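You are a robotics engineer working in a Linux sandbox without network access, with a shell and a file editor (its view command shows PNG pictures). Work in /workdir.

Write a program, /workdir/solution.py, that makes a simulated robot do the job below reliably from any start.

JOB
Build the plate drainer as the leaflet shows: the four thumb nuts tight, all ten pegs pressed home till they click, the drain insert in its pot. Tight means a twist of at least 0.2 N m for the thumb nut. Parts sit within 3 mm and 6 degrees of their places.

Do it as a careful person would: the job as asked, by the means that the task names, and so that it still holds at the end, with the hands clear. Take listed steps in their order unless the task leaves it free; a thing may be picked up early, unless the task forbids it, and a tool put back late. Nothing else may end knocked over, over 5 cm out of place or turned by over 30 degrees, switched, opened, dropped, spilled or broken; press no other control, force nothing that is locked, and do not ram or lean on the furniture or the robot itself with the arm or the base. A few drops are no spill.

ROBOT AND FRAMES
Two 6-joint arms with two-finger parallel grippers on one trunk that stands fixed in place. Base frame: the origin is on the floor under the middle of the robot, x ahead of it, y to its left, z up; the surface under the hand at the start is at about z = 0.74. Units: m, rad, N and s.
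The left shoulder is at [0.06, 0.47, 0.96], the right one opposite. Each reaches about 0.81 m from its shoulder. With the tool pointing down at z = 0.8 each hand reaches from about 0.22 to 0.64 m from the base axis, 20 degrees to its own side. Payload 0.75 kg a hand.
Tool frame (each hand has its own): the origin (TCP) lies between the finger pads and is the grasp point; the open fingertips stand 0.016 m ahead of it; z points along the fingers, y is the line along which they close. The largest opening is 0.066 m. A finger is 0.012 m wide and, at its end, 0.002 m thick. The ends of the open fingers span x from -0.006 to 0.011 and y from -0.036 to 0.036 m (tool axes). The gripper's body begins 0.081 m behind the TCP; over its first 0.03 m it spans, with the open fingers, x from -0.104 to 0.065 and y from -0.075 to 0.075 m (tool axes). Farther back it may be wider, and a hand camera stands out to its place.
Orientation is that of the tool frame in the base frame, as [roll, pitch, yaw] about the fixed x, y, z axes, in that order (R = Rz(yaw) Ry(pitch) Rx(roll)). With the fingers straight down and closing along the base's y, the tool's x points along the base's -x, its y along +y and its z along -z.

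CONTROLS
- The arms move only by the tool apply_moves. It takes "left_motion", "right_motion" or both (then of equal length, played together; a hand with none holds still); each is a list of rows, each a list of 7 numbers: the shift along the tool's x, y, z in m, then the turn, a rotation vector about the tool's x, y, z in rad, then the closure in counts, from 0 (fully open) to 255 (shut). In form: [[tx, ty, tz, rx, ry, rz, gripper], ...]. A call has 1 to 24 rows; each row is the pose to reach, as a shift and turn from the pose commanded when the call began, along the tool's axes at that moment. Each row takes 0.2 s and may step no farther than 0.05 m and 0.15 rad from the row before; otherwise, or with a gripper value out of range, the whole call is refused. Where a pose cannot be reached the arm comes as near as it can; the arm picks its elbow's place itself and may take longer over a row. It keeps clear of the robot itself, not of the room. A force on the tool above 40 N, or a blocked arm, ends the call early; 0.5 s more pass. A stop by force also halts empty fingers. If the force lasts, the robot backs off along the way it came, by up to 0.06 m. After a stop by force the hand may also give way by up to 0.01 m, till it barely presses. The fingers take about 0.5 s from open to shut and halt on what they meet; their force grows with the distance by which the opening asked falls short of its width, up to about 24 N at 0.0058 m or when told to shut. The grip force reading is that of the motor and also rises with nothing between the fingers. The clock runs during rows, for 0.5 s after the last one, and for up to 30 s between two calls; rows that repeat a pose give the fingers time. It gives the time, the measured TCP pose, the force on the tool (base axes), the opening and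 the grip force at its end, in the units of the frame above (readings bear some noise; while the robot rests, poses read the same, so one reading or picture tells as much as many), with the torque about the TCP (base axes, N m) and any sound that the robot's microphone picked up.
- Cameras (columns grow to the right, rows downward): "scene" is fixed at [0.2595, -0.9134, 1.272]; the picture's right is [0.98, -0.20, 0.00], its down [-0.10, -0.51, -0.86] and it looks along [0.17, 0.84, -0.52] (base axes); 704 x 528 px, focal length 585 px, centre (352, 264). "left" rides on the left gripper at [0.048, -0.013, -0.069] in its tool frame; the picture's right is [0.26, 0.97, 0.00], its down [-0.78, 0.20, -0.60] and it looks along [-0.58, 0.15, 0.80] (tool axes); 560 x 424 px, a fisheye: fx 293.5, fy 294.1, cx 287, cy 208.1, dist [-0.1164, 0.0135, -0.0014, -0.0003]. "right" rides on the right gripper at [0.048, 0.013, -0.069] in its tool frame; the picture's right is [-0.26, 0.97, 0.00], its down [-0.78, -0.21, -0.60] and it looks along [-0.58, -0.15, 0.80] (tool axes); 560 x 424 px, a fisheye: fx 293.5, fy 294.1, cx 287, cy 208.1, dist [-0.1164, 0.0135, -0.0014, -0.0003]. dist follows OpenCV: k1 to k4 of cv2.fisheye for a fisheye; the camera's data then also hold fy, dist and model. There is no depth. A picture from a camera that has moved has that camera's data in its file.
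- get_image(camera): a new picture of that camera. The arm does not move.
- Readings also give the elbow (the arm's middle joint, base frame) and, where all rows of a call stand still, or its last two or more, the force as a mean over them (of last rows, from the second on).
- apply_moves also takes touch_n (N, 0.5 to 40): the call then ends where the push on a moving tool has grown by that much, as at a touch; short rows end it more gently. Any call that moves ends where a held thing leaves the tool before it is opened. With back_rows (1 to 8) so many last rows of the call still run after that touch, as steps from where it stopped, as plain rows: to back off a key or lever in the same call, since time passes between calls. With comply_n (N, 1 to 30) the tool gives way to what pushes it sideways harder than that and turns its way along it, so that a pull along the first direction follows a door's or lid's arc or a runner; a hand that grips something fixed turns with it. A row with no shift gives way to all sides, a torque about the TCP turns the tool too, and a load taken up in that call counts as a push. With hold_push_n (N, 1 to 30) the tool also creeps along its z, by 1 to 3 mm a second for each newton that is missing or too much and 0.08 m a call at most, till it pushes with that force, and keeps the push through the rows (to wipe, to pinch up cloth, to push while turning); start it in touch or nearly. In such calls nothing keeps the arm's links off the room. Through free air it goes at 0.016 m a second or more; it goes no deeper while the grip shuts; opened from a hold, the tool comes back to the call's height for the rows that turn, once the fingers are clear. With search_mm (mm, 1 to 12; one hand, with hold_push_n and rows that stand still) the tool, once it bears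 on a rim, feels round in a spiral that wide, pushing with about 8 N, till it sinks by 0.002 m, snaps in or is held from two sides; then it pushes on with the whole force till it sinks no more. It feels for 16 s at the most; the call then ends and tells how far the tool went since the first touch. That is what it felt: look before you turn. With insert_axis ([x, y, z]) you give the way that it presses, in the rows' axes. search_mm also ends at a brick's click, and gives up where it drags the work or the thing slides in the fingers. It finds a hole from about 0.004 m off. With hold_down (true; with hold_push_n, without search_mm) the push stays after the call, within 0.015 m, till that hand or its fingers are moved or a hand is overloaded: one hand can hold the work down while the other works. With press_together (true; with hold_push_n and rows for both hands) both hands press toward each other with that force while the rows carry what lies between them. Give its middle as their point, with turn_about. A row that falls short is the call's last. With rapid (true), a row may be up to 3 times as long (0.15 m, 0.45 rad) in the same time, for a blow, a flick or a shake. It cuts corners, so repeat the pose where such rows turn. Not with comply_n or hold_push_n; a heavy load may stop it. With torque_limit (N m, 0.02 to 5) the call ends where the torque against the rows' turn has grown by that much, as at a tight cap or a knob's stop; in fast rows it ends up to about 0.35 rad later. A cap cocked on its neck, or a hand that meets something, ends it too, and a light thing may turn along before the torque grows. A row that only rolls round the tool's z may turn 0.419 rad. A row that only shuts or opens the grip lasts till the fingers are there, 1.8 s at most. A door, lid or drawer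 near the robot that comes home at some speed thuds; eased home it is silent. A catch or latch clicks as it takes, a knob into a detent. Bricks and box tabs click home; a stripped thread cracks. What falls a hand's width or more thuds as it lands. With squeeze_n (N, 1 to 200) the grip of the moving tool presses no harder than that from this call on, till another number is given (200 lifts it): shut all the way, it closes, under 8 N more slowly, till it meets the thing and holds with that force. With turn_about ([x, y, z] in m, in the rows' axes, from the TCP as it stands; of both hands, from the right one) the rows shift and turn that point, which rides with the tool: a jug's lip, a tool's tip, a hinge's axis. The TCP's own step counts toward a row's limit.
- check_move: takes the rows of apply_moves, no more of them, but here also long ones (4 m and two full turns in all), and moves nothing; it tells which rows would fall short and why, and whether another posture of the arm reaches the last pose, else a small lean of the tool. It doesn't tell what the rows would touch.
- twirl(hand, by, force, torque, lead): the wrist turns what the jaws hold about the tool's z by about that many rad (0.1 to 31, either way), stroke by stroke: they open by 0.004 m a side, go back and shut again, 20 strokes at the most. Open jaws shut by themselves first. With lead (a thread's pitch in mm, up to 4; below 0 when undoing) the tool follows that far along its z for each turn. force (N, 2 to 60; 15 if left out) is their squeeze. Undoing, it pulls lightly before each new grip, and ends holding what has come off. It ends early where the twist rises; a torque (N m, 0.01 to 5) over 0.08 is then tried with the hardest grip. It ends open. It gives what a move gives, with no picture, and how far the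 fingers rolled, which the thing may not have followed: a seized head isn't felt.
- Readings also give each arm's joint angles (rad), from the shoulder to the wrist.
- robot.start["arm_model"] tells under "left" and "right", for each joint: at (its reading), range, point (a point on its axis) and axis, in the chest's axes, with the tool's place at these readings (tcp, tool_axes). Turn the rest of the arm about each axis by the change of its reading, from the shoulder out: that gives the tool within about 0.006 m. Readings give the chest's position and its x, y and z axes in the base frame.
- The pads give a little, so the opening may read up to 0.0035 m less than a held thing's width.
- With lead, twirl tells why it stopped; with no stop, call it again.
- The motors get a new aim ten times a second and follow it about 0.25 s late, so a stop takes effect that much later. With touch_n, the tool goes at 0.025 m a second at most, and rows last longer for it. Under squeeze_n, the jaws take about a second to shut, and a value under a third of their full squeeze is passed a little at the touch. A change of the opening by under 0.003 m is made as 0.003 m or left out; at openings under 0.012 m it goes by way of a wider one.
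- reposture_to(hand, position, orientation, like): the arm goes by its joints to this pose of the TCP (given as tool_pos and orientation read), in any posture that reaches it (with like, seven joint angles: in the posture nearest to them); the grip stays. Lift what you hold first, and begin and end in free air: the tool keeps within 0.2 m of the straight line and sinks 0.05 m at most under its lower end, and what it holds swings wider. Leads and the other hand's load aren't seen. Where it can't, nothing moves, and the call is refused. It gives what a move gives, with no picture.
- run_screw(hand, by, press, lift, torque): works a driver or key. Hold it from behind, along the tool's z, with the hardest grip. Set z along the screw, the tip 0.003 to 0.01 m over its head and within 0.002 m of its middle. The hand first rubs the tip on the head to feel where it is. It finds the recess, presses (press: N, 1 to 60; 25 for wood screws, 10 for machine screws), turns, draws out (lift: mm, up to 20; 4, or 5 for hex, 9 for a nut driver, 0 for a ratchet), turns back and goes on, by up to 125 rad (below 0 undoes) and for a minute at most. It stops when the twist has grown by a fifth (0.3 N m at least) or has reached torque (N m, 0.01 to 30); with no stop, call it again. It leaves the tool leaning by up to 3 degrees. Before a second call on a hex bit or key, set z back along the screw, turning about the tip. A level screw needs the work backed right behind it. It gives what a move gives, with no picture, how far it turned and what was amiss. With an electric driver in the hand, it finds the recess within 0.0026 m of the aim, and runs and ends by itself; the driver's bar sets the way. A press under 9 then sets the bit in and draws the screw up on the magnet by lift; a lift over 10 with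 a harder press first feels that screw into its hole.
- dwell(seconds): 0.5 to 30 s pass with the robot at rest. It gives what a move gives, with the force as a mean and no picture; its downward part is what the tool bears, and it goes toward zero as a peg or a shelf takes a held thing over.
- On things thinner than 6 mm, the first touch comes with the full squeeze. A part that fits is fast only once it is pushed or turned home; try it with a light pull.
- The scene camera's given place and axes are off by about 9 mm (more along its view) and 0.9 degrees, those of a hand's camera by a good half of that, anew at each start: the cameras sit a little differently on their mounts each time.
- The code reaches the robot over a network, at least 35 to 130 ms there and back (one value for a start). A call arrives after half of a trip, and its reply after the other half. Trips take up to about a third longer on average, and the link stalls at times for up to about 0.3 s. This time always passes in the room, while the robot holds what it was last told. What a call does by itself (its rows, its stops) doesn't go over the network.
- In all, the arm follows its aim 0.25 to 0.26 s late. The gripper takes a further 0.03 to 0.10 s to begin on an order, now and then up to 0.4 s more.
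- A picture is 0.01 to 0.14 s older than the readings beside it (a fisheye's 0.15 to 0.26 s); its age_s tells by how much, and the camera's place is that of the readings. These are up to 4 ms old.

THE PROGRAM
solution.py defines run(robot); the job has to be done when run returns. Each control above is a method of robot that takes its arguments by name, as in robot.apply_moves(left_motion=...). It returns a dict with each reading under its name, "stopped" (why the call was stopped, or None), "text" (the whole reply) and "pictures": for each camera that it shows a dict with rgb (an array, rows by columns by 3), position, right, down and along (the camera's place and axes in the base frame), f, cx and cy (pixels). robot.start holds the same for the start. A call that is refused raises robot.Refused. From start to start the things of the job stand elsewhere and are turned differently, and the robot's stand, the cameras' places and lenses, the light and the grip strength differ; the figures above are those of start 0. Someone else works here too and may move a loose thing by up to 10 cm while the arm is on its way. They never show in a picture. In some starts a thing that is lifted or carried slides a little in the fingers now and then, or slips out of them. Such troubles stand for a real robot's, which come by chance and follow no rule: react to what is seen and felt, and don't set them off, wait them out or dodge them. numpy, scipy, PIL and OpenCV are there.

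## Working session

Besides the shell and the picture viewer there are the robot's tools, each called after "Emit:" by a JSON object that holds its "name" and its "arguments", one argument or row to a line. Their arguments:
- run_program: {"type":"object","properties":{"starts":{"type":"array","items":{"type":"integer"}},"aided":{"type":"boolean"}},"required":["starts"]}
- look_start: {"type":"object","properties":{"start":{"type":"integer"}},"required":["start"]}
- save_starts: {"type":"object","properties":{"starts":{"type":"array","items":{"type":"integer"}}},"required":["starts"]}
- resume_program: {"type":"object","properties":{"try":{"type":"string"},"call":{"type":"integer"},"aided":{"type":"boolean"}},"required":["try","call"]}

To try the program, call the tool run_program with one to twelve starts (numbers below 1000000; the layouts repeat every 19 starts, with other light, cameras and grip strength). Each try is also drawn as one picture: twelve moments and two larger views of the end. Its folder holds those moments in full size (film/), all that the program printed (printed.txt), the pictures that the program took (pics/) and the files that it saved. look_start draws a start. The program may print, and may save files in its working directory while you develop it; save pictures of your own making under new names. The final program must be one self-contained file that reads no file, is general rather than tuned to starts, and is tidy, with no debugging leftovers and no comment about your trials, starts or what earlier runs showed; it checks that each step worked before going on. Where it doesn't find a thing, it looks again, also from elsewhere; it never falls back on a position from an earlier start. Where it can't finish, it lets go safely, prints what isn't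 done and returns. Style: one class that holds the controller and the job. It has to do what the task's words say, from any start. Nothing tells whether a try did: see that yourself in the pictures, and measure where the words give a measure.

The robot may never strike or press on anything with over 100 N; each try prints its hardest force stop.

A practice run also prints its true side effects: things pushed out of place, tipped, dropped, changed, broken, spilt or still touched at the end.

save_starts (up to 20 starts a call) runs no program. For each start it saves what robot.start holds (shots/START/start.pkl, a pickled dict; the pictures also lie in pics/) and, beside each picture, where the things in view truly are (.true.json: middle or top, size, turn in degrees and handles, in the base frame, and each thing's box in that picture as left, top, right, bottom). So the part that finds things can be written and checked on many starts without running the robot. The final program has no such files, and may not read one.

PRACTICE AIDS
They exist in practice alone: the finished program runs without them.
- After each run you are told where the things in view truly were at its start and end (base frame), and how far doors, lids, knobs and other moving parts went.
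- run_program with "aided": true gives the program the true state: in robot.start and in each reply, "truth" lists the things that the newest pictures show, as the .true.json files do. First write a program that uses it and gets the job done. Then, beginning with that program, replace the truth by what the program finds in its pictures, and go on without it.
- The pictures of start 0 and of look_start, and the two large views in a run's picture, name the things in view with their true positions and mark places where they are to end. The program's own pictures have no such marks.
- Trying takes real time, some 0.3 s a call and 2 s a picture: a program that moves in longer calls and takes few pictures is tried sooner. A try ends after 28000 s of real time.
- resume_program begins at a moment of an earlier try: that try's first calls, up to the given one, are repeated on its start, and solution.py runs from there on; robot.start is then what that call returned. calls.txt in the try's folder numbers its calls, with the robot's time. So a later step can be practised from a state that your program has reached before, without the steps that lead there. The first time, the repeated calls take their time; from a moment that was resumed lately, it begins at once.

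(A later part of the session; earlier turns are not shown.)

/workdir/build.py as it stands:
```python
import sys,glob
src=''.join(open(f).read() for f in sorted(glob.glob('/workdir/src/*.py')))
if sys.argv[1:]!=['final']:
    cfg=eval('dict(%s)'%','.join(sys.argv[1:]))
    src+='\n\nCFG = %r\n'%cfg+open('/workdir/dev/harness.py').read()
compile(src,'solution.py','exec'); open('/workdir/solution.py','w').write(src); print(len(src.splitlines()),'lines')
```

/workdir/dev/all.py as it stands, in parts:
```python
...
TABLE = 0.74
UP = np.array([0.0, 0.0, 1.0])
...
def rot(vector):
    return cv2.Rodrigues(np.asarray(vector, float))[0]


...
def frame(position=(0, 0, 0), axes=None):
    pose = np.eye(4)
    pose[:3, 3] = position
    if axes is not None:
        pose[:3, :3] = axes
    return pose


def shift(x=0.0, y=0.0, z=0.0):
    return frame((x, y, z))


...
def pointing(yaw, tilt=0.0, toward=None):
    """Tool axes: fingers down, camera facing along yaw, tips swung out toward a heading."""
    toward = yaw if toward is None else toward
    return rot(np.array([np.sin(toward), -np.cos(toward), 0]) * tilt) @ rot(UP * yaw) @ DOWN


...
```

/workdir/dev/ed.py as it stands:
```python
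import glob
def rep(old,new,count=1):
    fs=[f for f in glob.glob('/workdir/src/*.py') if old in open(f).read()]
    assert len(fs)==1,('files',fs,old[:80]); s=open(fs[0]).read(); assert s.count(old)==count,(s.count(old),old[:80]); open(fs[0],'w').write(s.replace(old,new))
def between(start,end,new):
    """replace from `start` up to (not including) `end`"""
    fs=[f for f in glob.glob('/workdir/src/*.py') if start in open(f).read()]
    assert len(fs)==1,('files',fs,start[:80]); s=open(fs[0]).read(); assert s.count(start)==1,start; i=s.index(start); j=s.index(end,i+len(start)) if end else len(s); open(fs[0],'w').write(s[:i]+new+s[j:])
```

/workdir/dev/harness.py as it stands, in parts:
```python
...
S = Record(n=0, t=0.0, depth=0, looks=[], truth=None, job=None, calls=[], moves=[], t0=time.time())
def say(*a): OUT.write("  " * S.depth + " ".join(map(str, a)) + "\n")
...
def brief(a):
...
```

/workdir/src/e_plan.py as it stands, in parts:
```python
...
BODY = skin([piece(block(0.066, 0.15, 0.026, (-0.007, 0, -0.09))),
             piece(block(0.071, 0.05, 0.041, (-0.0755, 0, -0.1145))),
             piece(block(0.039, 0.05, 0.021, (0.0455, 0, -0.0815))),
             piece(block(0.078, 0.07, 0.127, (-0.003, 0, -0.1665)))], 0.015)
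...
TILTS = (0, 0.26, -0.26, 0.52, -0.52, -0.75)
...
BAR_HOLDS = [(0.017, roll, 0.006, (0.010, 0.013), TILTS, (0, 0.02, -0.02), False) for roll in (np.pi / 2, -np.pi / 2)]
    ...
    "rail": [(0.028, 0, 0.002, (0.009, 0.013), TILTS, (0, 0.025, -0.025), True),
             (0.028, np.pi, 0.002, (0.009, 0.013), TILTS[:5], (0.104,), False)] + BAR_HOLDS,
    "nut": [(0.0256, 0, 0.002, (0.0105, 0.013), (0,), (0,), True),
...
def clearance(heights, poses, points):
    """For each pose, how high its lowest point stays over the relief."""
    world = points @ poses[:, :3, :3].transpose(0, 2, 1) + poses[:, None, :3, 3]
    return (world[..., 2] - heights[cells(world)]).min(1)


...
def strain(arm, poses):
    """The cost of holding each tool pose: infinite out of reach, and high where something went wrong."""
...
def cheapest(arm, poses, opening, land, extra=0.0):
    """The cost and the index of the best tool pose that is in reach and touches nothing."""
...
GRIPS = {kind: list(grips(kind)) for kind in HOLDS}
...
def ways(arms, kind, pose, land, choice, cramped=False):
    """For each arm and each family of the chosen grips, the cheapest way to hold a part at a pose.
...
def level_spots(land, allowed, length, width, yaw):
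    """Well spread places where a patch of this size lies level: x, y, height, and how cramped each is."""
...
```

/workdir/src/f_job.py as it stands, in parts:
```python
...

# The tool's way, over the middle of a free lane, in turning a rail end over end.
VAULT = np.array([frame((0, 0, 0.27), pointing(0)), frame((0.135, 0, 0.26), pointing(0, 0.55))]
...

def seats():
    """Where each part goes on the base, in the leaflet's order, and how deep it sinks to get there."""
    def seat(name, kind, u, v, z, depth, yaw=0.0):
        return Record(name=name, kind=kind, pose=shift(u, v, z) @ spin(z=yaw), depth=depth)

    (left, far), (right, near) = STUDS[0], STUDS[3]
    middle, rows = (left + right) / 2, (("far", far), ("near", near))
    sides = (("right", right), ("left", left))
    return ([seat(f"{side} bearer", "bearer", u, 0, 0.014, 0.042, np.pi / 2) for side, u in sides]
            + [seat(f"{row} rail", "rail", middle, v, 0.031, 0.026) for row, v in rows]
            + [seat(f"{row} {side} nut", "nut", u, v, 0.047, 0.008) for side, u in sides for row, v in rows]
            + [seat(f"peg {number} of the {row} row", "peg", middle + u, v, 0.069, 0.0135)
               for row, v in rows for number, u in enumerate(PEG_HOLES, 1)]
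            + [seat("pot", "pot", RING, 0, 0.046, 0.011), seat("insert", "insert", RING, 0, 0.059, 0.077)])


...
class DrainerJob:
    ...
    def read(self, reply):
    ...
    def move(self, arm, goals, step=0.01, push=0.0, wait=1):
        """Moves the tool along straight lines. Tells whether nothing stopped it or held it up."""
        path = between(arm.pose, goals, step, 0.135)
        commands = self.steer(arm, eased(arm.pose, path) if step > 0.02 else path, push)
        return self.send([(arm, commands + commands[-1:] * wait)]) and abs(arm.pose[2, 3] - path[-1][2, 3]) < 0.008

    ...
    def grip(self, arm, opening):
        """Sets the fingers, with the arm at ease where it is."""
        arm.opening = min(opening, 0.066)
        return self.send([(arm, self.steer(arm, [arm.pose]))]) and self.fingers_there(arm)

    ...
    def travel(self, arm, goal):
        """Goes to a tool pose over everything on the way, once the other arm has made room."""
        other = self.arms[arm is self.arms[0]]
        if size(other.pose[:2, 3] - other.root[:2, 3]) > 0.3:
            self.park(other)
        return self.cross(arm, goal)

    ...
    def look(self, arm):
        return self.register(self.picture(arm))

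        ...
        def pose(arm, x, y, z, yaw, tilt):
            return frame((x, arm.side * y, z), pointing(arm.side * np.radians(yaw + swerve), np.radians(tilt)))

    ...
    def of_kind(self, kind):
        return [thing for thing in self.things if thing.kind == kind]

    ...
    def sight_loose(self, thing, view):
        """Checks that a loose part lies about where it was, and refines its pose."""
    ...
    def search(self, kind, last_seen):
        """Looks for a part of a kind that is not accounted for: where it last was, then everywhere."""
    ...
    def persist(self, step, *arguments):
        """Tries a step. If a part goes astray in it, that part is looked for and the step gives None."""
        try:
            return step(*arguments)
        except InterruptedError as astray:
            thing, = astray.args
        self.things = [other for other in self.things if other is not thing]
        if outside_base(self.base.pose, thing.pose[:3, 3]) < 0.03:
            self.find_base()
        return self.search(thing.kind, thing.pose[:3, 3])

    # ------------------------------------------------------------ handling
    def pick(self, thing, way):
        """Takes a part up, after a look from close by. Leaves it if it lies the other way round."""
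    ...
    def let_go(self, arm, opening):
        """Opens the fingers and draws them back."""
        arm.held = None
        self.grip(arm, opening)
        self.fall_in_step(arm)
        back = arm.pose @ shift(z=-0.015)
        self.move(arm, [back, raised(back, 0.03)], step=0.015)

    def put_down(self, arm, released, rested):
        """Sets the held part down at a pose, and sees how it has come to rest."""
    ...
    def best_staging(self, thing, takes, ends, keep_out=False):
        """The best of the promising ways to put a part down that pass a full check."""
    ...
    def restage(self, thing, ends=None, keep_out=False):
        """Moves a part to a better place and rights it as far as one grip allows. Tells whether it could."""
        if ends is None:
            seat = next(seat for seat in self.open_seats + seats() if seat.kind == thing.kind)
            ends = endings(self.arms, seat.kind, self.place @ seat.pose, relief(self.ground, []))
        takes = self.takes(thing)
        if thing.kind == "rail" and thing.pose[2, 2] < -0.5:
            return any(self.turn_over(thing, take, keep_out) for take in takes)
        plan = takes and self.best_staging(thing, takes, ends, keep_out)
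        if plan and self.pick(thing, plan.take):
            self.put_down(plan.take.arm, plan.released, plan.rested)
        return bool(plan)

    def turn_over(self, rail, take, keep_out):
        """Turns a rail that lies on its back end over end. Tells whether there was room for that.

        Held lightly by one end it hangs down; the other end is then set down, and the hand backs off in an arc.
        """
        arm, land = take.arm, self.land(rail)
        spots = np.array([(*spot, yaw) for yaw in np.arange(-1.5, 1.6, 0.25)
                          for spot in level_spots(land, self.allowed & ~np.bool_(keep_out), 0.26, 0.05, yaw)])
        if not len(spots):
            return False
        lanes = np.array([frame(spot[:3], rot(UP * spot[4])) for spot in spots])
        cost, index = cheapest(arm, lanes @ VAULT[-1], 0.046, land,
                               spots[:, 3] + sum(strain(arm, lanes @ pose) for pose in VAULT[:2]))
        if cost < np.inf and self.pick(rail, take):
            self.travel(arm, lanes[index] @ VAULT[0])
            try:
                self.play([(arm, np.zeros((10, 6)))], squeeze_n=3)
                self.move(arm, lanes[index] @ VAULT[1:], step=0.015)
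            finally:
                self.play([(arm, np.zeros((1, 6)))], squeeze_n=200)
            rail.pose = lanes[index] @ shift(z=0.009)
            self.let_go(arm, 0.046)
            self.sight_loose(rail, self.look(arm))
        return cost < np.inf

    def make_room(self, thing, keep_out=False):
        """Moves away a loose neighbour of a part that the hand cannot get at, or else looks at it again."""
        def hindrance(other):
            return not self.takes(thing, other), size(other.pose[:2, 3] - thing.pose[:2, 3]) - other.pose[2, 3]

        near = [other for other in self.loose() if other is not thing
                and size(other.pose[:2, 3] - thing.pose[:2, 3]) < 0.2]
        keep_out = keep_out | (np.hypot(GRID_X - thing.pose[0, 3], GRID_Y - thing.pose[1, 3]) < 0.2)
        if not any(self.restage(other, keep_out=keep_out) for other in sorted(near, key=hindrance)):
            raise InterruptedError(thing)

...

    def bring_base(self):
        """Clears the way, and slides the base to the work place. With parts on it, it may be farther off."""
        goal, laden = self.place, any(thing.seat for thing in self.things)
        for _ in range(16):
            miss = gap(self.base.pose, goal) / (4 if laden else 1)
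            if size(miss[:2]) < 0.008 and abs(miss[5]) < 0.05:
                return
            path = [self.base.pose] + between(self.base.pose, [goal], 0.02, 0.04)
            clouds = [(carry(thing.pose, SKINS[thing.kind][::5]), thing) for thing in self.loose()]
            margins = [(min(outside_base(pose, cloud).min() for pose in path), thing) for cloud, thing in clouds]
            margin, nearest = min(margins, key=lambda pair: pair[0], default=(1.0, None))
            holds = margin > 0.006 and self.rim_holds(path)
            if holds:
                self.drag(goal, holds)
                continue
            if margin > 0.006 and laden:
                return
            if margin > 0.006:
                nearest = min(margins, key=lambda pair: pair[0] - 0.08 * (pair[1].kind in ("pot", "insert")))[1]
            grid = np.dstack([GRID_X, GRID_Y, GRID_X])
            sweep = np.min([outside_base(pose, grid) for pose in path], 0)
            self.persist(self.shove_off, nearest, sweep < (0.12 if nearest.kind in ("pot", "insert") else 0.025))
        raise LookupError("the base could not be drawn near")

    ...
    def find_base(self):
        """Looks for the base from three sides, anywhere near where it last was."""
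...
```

```bash
cd /workdir && cp -r src /tmp/src_ctx15a && cat > dev/e1.py <<'EOF'
exec(open('/workdir/dev/ed.py').read())
rep('''             (0.028, np.pi, 0.002, (0.009, 0.013), TILTS[:5], (0.104,), False)] + BAR_HOLDS,''',
'''             (0.028, np.pi, 0.002, (0.009, 0.013), TILTS[:5], (0, 0.025, -0.025), False),
             (0.028, np.pi, 0.002, (0.011, 0.013), (-0.75,), (-0.095,), False)] + BAR_HOLDS,''')
between('''# The tool's way, over the middle of a free lane''','''def seats():''',
'''# The grips on a rail's end for turning it end over end, and the tool's way over the middle of a free lane.
VAULT_GRIPS = [grip for grip in GRIPS["rail"] if grip.family[:2] == (np.pi, -0.75)]
VAULT = np.array([frame((-0.07, 0, 0.245), pointing(0, -1.05))]
                 + [frame((0.215 * np.sin(a) - 0.12, 0, 0.01 + 0.2 * np.cos(a)), pointing(0, -1.05 * np.cos(a) ** 0.5))
                    for a in np.linspace(0.3, 1.57, 9)]) @ shift(z=-0.012)


''')
between('''        takes = self.takes(thing)
        if thing.kind == "rail" and''','''    def make_room(''',
'''        if thing.kind == "rail" and thing.pose[2, 2] < -0.5:
            ends = {arm.name: VAULT_GRIPS for arm in self.arms}
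            takes = ways(self.arms, "rail", thing.pose, self.land(), lambda arm: VAULT_GRIPS)
            if any(self.turn_over(thing, take, keep_out) for take in takes):
                return True
        takes = self.takes(thing)
        plan = takes and self.best_staging(thing, takes, ends, keep_out)
        if plan and self.pick(thing, plan.take):
            self.put_down(plan.take.arm, plan.released, plan.rested)
        return bool(plan)

    def turn_over(self, rail, take, keep_out):
        """Turns a rail that lies on its back end over end. Tells whether there was room for that.

        The hand tilts till the rail hangs just past upright, sets its far end down and backs off in an arc,
        so that the rail swivels between the pads.
        """
        arm, land = take.arm, self.land(rail)
        spots = np.array([(*spot, yaw) for yaw in np.arange(0, 6.28, np.pi / 12)
                          for spot in level_spots(land, self.allowed & ~np.bool_(keep_out), 0.26, 0.05, yaw)])
        if not len(spots):
            return False
        lanes = np.array([frame(spot[:3], rot(UP * spot[4])) for spot in spots])
        extra = spots[:, 3] + sum(strain(arm, lanes @ pose) for pose in VAULT[:-1:2])
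        extra[clearance(land.wide, lanes @ VAULT[-3], BODY) < 0.015] = np.inf
        cost, index = cheapest(arm, lanes @ VAULT[-1], 0.046, land, extra)
        if cost < np.inf and self.pick(rail, take):
            self.travel(arm, lanes[index] @ VAULT[0])
            self.move(arm, lanes[index] @ VAULT[1:], step=0.015)
            rail.pose = lanes[index] @ shift(z=0.009)
            self.let_go(arm, 0.046)
            self.sight_loose(rail, self.look(arm))
        return cost < np.inf

''')
EOF
python3 dev/e1.py && cat > ex/flip0.py <<'EOF'
S.n=182; job.read(job.robot.start); job.field=job.ground<TABLE+.04
for a in job.arms: a.command=a.reading; a.in_step=False; a.opening=0.066
rail=[t for t in job.of_kind('rail') if not t.seat][0]; job.things=[t for t in job.things if t is not rail]
job.search('rail',np.array([.49,.13,.76])); rail=job.things[-1]
def tr(tag):
    job.robot.get_image(camera='scene')
    say(tag,[(t['centre'],t['yaw'],t['tilt']) for t in S.truth if 'rail' in str(t.get('name'))] if S.truth else None)
_play=job.play
def play(rows,**k):
    r=_play(rows,**k); tr('   truth'); return r
job.play=play
for _ in range(3):
    rail=[t for t in job.of_kind('rail') if not t.seat][0]
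    if rail.pose[2,2]>.5: break
    say(job.persist(job.restage,rail))
    say([brief(t) for t in job.of_kind('rail')],[t.pose[2,2] for t in job.of_kind('rail')])
EOF
python3 build.py "resume='/workdir/runs/049_start56/ck/157.pkl'" "script='/workdir/ex/flip0.py'" && awk 'length>120' src/*.py
```

```text
2217 lines
```

Emit:
{"name": "resume_program", "arguments": {
  "try": "049_start56",
  "call": 182,
  "aided": true
}}

```text
start 56: the program ran to its end; ended at 339 s after 34 calls; force stops 0; side effects: none; picture: runs/052_start56/film.png
truly, at the start (base frame, m): drainer base middle [0.545, -0.038, 0.764], turned -88.0 degrees; short bearer middle [0.445, 0.391, 0.753], turned -14.0 degrees; peg rail middle [0.486, 0.265, 0.759], turned 4.0 degrees; short bearer middle [0.324, 0.128, 0.754], turned -100.0 degrees; peg rail middle [0.485, 0.313, 0.759], turned -178.0 degrees; cutlery pot middle [0.301, -0.32, 0.785], turned 0.0 degrees; drain insert middle [0.632, -0.336, 0.8], turned 75.0 degrees; thumb nut middle [0.317, -0.159, 0.747], turned -148.0 degrees; thumb nut middle [0.334, -0.213, 0.747], turned -128.0 degrees; thumb nut middle [0.335, -0.416, 0.757], turned -80.0 degrees; thumb nut middle [0.411, -0.49, 0.747], turned 127.0 degrees; plate peg middle [0.425, -0.279, 0.792], turned -90.0 degrees; plate peg middle [0.425, -0.317, 0.792], turned -90.0 degrees; plate peg middle [0.425, -0.355, 0.792], turned -90.0 degrees; plate peg middle [0.425, -0.393, 0.792], turned -90.0 degrees; plate peg middle [0.425, -0.431, 0.792], turned -90.0 degrees
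truly, at the end (base frame, m): drainer base middle [0.385, -0.021, 0.764], turned -90.0 degrees; short bearer middle [0.385, 0.121, 0.754], turned -180.0 degrees; peg rail middle [0.441, 0.262, 0.759], turned -135.0 degrees; short bearer middle [0.384, -0.087, 0.754], turned 180.0 degrees; peg rail middle [0.43, 0.017, 0.771], turned -90.0 degrees; cutlery pot middle [0.301, -0.32, 0.785], turned 0.0 degrees; drain insert middle [0.632, -0.336, 0.8], turned 75.0 degrees; thumb nut middle [0.561, -0.31, 0.757], turned 123.0 degrees; thumb nut middle [0.334, -0.213, 0.747], turned -128.0 degrees; thumb nut middle [0.335, -0.416, 0.757], turned -80.0 degrees; thumb nut middle [0.411, -0.49, 0.747], turned 127.0 degrees; plate peg middle [0.425, -0.279, 0.792], turned -90.0 degrees; plate peg middle [0.425, -0.317, 0.792], turned -90.0 degrees; plate peg middle [0.425, -0.355, 0.792], turned -90.0 degrees; plate peg middle [0.425, -0.393, 0.792], turned -90.0 degrees; plate peg middle [0.425, -0.431, 0.792], turned -90.0 degrees
calls 216 sim 339 wall 70
```

```bash
cd /workdir && cut -c1-260 runs/052_start56/log.txt | tail -70
```

```text
> search rail [0.49 0.13 0.76]
  > travel left (490.0,130.0,900.0)l11
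    #183 292.6 rep L0 (405.0,58.4,901.0) s0.517 q5=-1.55 F[-4, 5, -2] Tz0.00 w66.0
    #184 297.3 app L20 (474.8,115.6,899.6) s0.525 q5=0.90 F[-6, 5, 0] Tz-0.04 w66.0
    #185 299.5 app L8 (489.6,131.3,899.3) s0.527 q5=1.44 F[-9, 8, -1] Tz0.01 w66.0
       e(-0.4,1.3,-0.7) 220122
  < travel True
  image keys ['stopped', 'text', 'taken', 'truth', 'pictures'] 'taken'
  look #186
  > travel left (490.0,130.0,900.0)l11
    #187 303.9 app L18 (491.7,128.6,903.8) s0.528 q5=-0.05 F[-7, 6, -3] Tz0.04 w66.0
       e(1.7,-1.4,3.8) 110010
  < travel True
  look #188
  > travel left (490.0,130.0,900.0)l11
    #189 308.2 app L18 (489.8,129.9,900.5) s0.527 q5=-1.55 F[6, -5, 0] Tz0.03 w66.0
       e(-0.2,-0.1,0.5) 112200
  < travel True
  look #190
< search None
> restage rail@(494.8,131.0,756.6) l3
  > turn_over rail@(494.8,131.0,756.6) l3 left a-0.75 r3.1 o46 c3.6 False
    > pick rail@(494.8,131.0,756.6) l3 left a-0.75 r3.1 o46 c3.6
      > travel left (488.9,229.6,816.3)l40
        #191 313.6 app L20 (483.0,198.4,832.0) s0.466 q5=0.94 F[3, 0, 3] Tz0.02 w66.0
           truth [([0.498, 0.132, 0.757], -86.0, 176), ([0.43, 0.017, 0.771], -90.0, 0)]
        #193 316.1 app L9 (489.3,231.3,814.1) s0.440 q5=1.84 F[4, -2, 3] Tz0.05 w66.0
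           truth [([0.498, 0.132, 0.757], -86.0, 176), ([0.43, 0.017, 0.771], -90.0, 0)]
           e(0.4,1.7,-2.2) 222002
      < travel True
      look #195
      - sight_loose rail@(494.8,131.0,756.6) l3 = None [2 fits s0.72 n142 d(0.5,0.9,-0.2) r(15.4,-27.3,-1.2)]
      #196 317.3 app L2 (489.7,230.5,805.3) s0.436 q5=1.89 F[3, 0, 3] Tz0.02 w46.0
         truth [([0.498, 0.132, 0.757], -86.0, 176), ([0.43, 0.017, 0.771], -90.0, 0)]
         e(0.7,0.3,-0.1) 022002
      #198 318.8 app L4 (489.3,229.8,775.2) s0.436 q5=1.97 F[-5, 3, 4] Tz0.00 w46.0
         truth [([0.498, 0.132, 0.757], -86.0, 176), ([0.43, 0.017, 0.771], -90.0, 0)]
         e(0.3,-0.5,-0.2) 020002
      #200 319.7 app L1 (488.7,229.7,773.9) s0.436 q5=1.97 F[1, -1, 0] Tz-0.00 w27.5
         truth [([0.498, 0.132, 0.757], -87.0, 176), ([0.43, 0.017, 0.771], -90.0, 0)]
      #202 321.4 app L5 (487.7,229.6,795.5) s0.436 q5=1.91 F[9, -3, -6] Tz-0.04 w27.8
         truth [([0.496, 0.132, 0.778], -87.0, 176), ([0.43, 0.017, 0.771], -90.0, 0)]
         e(-1.0,-0.2,-3.4) 102220
    < pick True
    > travel left (393.9,217.9,1000.4)l60
      #204 326.1 app L20 (411.1,208.4,1006.3) s0.497 q5=-0.67 F[-2, 1, -5] Tz0.00 w27.8
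         truth [([0.417, 0.165, 0.918], -73.0, 83), ([0.43, 0.017, 0.771], -90.0, 0)]
      #206 328.4 app L8 (393.9,217.9,1001.2) s0.495 q5=-1.07 F[1, -1, 2] Tz0.05 w27.8
         truth [([0.373, 0.196, 0.908], -136.0, 77), ([0.43, 0.017, 0.771], -90.0, 0)]
         e(0.1,0.0,0.8) 022220
    < travel True
    #208 333.1 app L20 (493.5,318.9,850.8) s0.527 q5=-0.85 F[5, 0, 4] Tz-0.05 w27.8
       truth [([0.431, 0.255, 0.808], -135.0, 25), ([0.43, 0.017, 0.771], -90.0, 0)]
    #210 335.6 app L9 (503.5,326.5,769.4) s0.470 q5=-1.13 F[12, -4, -4] Tz-0.02 w27.5
       truth [([0.441, 0.262, 0.76], -135.0, 0), ([0.43, 0.017, 0.771], -90.0, 0)]
       e(0.1,-0.9,-2.1) 002200
    > let_go left 0.046
      #212 337.0 app L1 (503.0,326.5,769.1) s0.469 q5=-1.13 F[-4, 1, 0] Tz0.01 w45.5
         truth [([0.441, 0.262, 0.759], -135.0, 0), ([0.43, 0.017, 0.771], -90.0, 0)]
      #214 338.7 app L5 (502.6,326.6,812.5) s0.472 q5=-1.13 F[-1, 0, -6] Tz0.03 w45.5
         truth [([0.441, 0.262, 0.759], -135.0, 0), ([0.43, 0.017, 0.771], -90.0, 0)]
         e(-0.8,-0.2,-1.6) 100120
    < let_go None
    look #216
    - sight_loose rail@(436.0,260.0,758.4) l0 = None [2 fits s0.91 n160 d(1.7,0.2,0.5) r(5.0,-2.5,4.2)]
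  < turn_over True
< restage True
True
['rail@(426.9,15.2,771.0) l0', 'rail@(437.7,260.2,758.9) l0'] [np.float64(1.0), np.float64(0.9999844415741808)]
```

View /workdir/runs/052_start56/film.png

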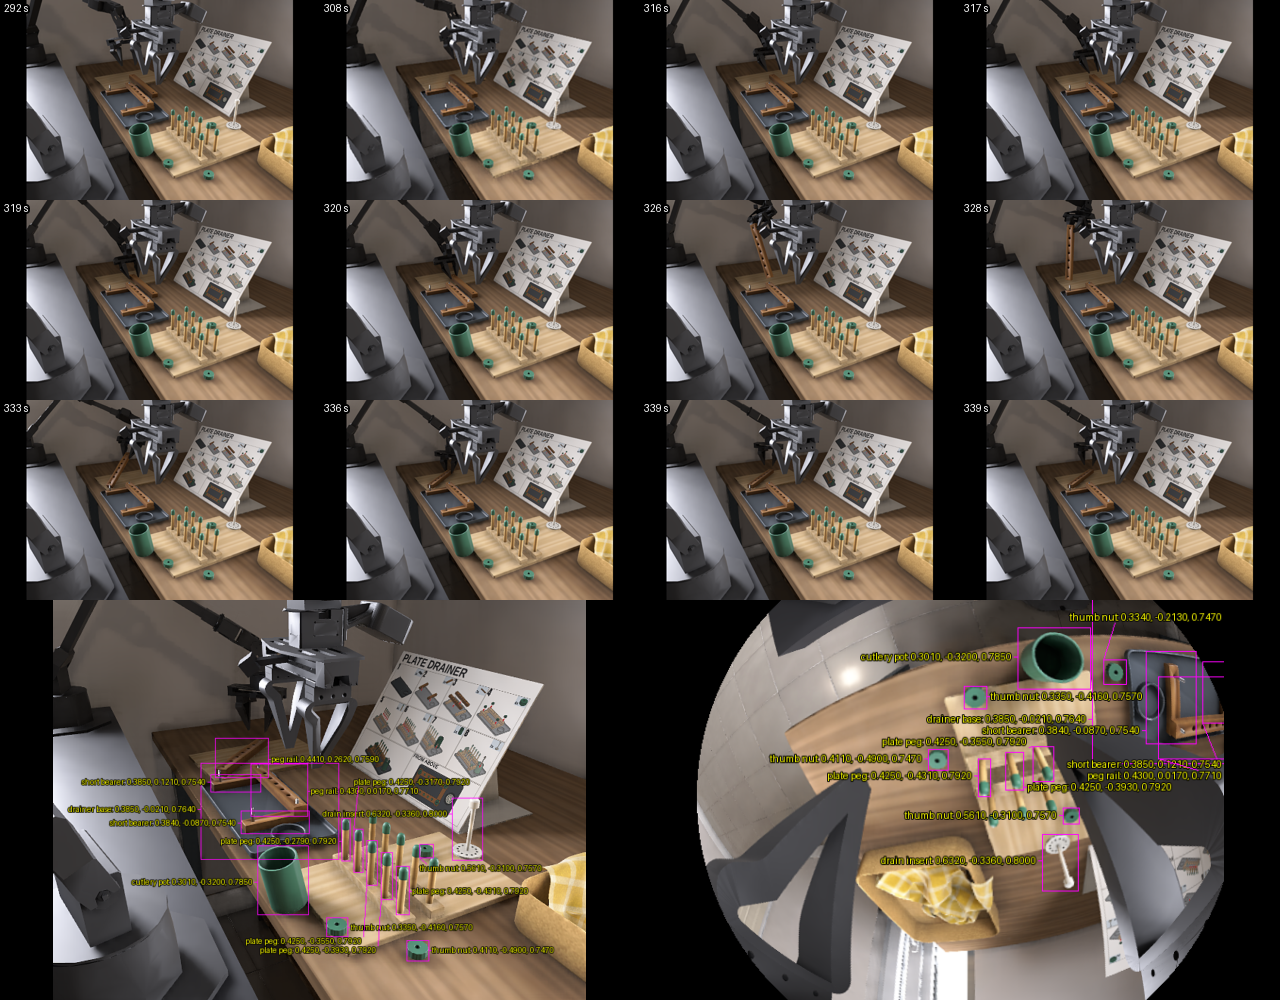

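```bash
cd /workdir && cat > dev/e1.py <<'EOF'
exec(open('/workdir/dev/ed.py').read())
rep('''    def bring_base(self):
        """Clears the way, and slides the base to the work place. With parts on it, it may be farther off."""''',
'''    def bring_base(self, leeway=4):
        """Clears the way, and slides the base to the work place. With parts on it, it has more leeway."""''')
rep('''/ (4 if laden else 1)''','''/ (leeway if laden else 1)''')
rep('''            self.find_base()
            self.bring_base()
''','''            self.find_base()
            self.bring_base(leeway=1)
''')
EOF
python3 dev/e1.py && python3 build.py && awk 'length>120' src/*.py; cat dev/t1.py | head -40; cat dev/off.py | head -60; cat build.py; cat src/c_vision.py | head -5
```

```text
2217 lines
exec(open('/workdir/dev/rp.py').read())
def one(run):
    cv2.setNumThreads(1); t0=time.time(); j,V=surveyed(run); n=[]
    adj=j.adjust
    def adjust(s): n.append('%d+%d'%tuple(sum(v.arm is a for v,_ in s) for a in j.arms)); return adj(s)
    j.adjust=adjust; j.calibrate(V); t1=time.time()
    if not j.base: return run+' NO BASE '+str(n)
    j.take_stock(V); o='%s(%d) %s base %s cal %ds stock %ds '%(run,int(run[9:])%19,' '.join(n),np.round(j.base.pose[:2,3]*1000),t1-t0,time.time()-t1)
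    o+=' '.join('%s!!%d'%(k,len(j.of_kind(k))) for k,c in COUNTS.items() if len(j.of_kind(k))!=c)
    pickle.dump({k:v for k,v in vars(j).items() if k not in('robot','adjust')},open('dev/cache/J%s.pkl'%run[9:],'wb')); return o
R=[r for r in allruns() if len(sys.argv)<2 or r[9:] in sys.argv[1:]]
with mp.Pool(2) as p:
    for o in p.imap(one,R): print(o,flush=True)
"""offline planner test with a teleporting world: ./py dev/off.py [starts]"""
import sys,glob,pickle,time
sys.path.insert(0,'/workdir/dev')
exec(open('/workdir/dev/load.py').read())
np.set_printoptions(precision=3,suppress=True,linewidth=200)
import multiprocessing as mp
def desc(arm,tool):
    q,s=backward(inverse(arm.root)@tool); return '%s s%.3f t%d'%(arm.name[0].upper(),s[0],np.degrees(lean(tool)))
class Off(DrainerJob):
    def read(s,r):
        for a in s.arms: a.reading=np.eye(4)
    def pick(s,thing,way):
        s.out.append('  pick %s %s l%d %s a%.2f c%.1f'%(thing.kind,thing.pose[:3,3],np.degrees(lean(thing.pose)),desc(way.arm,thing.pose@way.tool),way.grip.family[1],way.cost)); a=way.arm; a.held,a.hold,a.in_hand=thing,way.grip,way.held; s.n+=1; s.worst=max(s.worst,way.cost); return True
    def put_down(s,arm,rel,rest):
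        s.out[-1]+=' -> put %s l%d/%d %s'%(rest[:3,3],np.degrees(lean(rel)),np.degrees(lean(rest)),desc(arm,rel@inverse(arm.in_hand))); arm.held.pose=rest; arm.held=None
    def fit_in(s,arm,seat,ends):
        goal=s.base.pose@seat.pose; tools=shift(z=.003)@goal@TURNINGS[seat.kind]@inverse(arm.in_hand); c,i=cheapest(arm,tools,arm.hold.width+.002,s.land(arm.held))
        s.out[-1]+=' => %s %s c%.1f'%(seat.name,desc(arm,tools[i]),c); arm.held.pose=goal; arm.held=None
    def screw(s,*a): return True
    press=check=screw
    def search(s,kind,p): raise LookupError('no plan for %s at %s'%(kind,p))
    def persist(s,f,*a):
        try: return f(*a)
        except InterruptedError as e: s.search(e.args[0].kind,e.args[0].pose[:3,3])
    def drag(s,goal,holds): s.out.append('  drag %s -> %s'%(s.base.pose[:2,3],goal[:2,3])); s.shift_base(goal)
def load(n,cls=Off):
    j=cls.__new__(cls); fresh=cls(Record(start=None)); vars(j).update(vars(fresh)); vars(j).update(pickle.load(open(f'/workdir/dev/cache/J{n}.pkl','rb'))); j.open_seats=seats(); j.place=j.work_place(); j.out=[]; j.n=0; j.worst=0
    for a in j.arms: a.pose=frame((0.29,a.side*0.42,1.02),pointing(0))
    return j
def job(n):
    cv2.setNumThreads(1); t0=time.time(); j=load(n); err=''
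    try:
        j.bring_base()
        while j.open_seats: j.install(j.open_seats[0]); j.open_seats.pop(0)
    except LookupError as e: err=' FAIL '+str(e)
    open(f'/workdir/v/off{n}.txt','w').write('\n'.join(j.out)+'\n')
    return '%s(%d) base y%d picks %d worst %.1f %ds%s'%(n,n%19,j.base.pose[1,3]*1000,j.n,j.worst,time.time()-t0,err)
ALL=sorted(int(p.split('/J')[-1][:-4]) for p in glob.glob('/workdir/dev/cache/J*.pkl'))
if __name__=='__main__':
    R=[n for n in ALL if len(sys.argv)<2 or str(n) in sys.argv[1:]]
    with mp.Pool(2) as p:
        for o in p.imap(job,R): print(o,flush=True)
import sys,glob
src=''.join(open(f).read() for f in sorted(glob.glob('/workdir/src/*.py')))
if sys.argv[1:]!=['final']:
    cfg=eval('dict(%s)'%','.join(sys.argv[1:]))
    src+='\n\nCFG = %r\n'%cfg+open('/workdir/dev/harness.py').read()
compile(src,'solution.py','exec'); open('/workdir/solution.py','w').write(src); print(len(src.splitlines()),'lines')

# ---------------------------------------------------------------- pictures

# Per look: the colour mix whose step locates an edge, and log-colour mixes
# in one of which the inside has to exceed the outside by about one.
```

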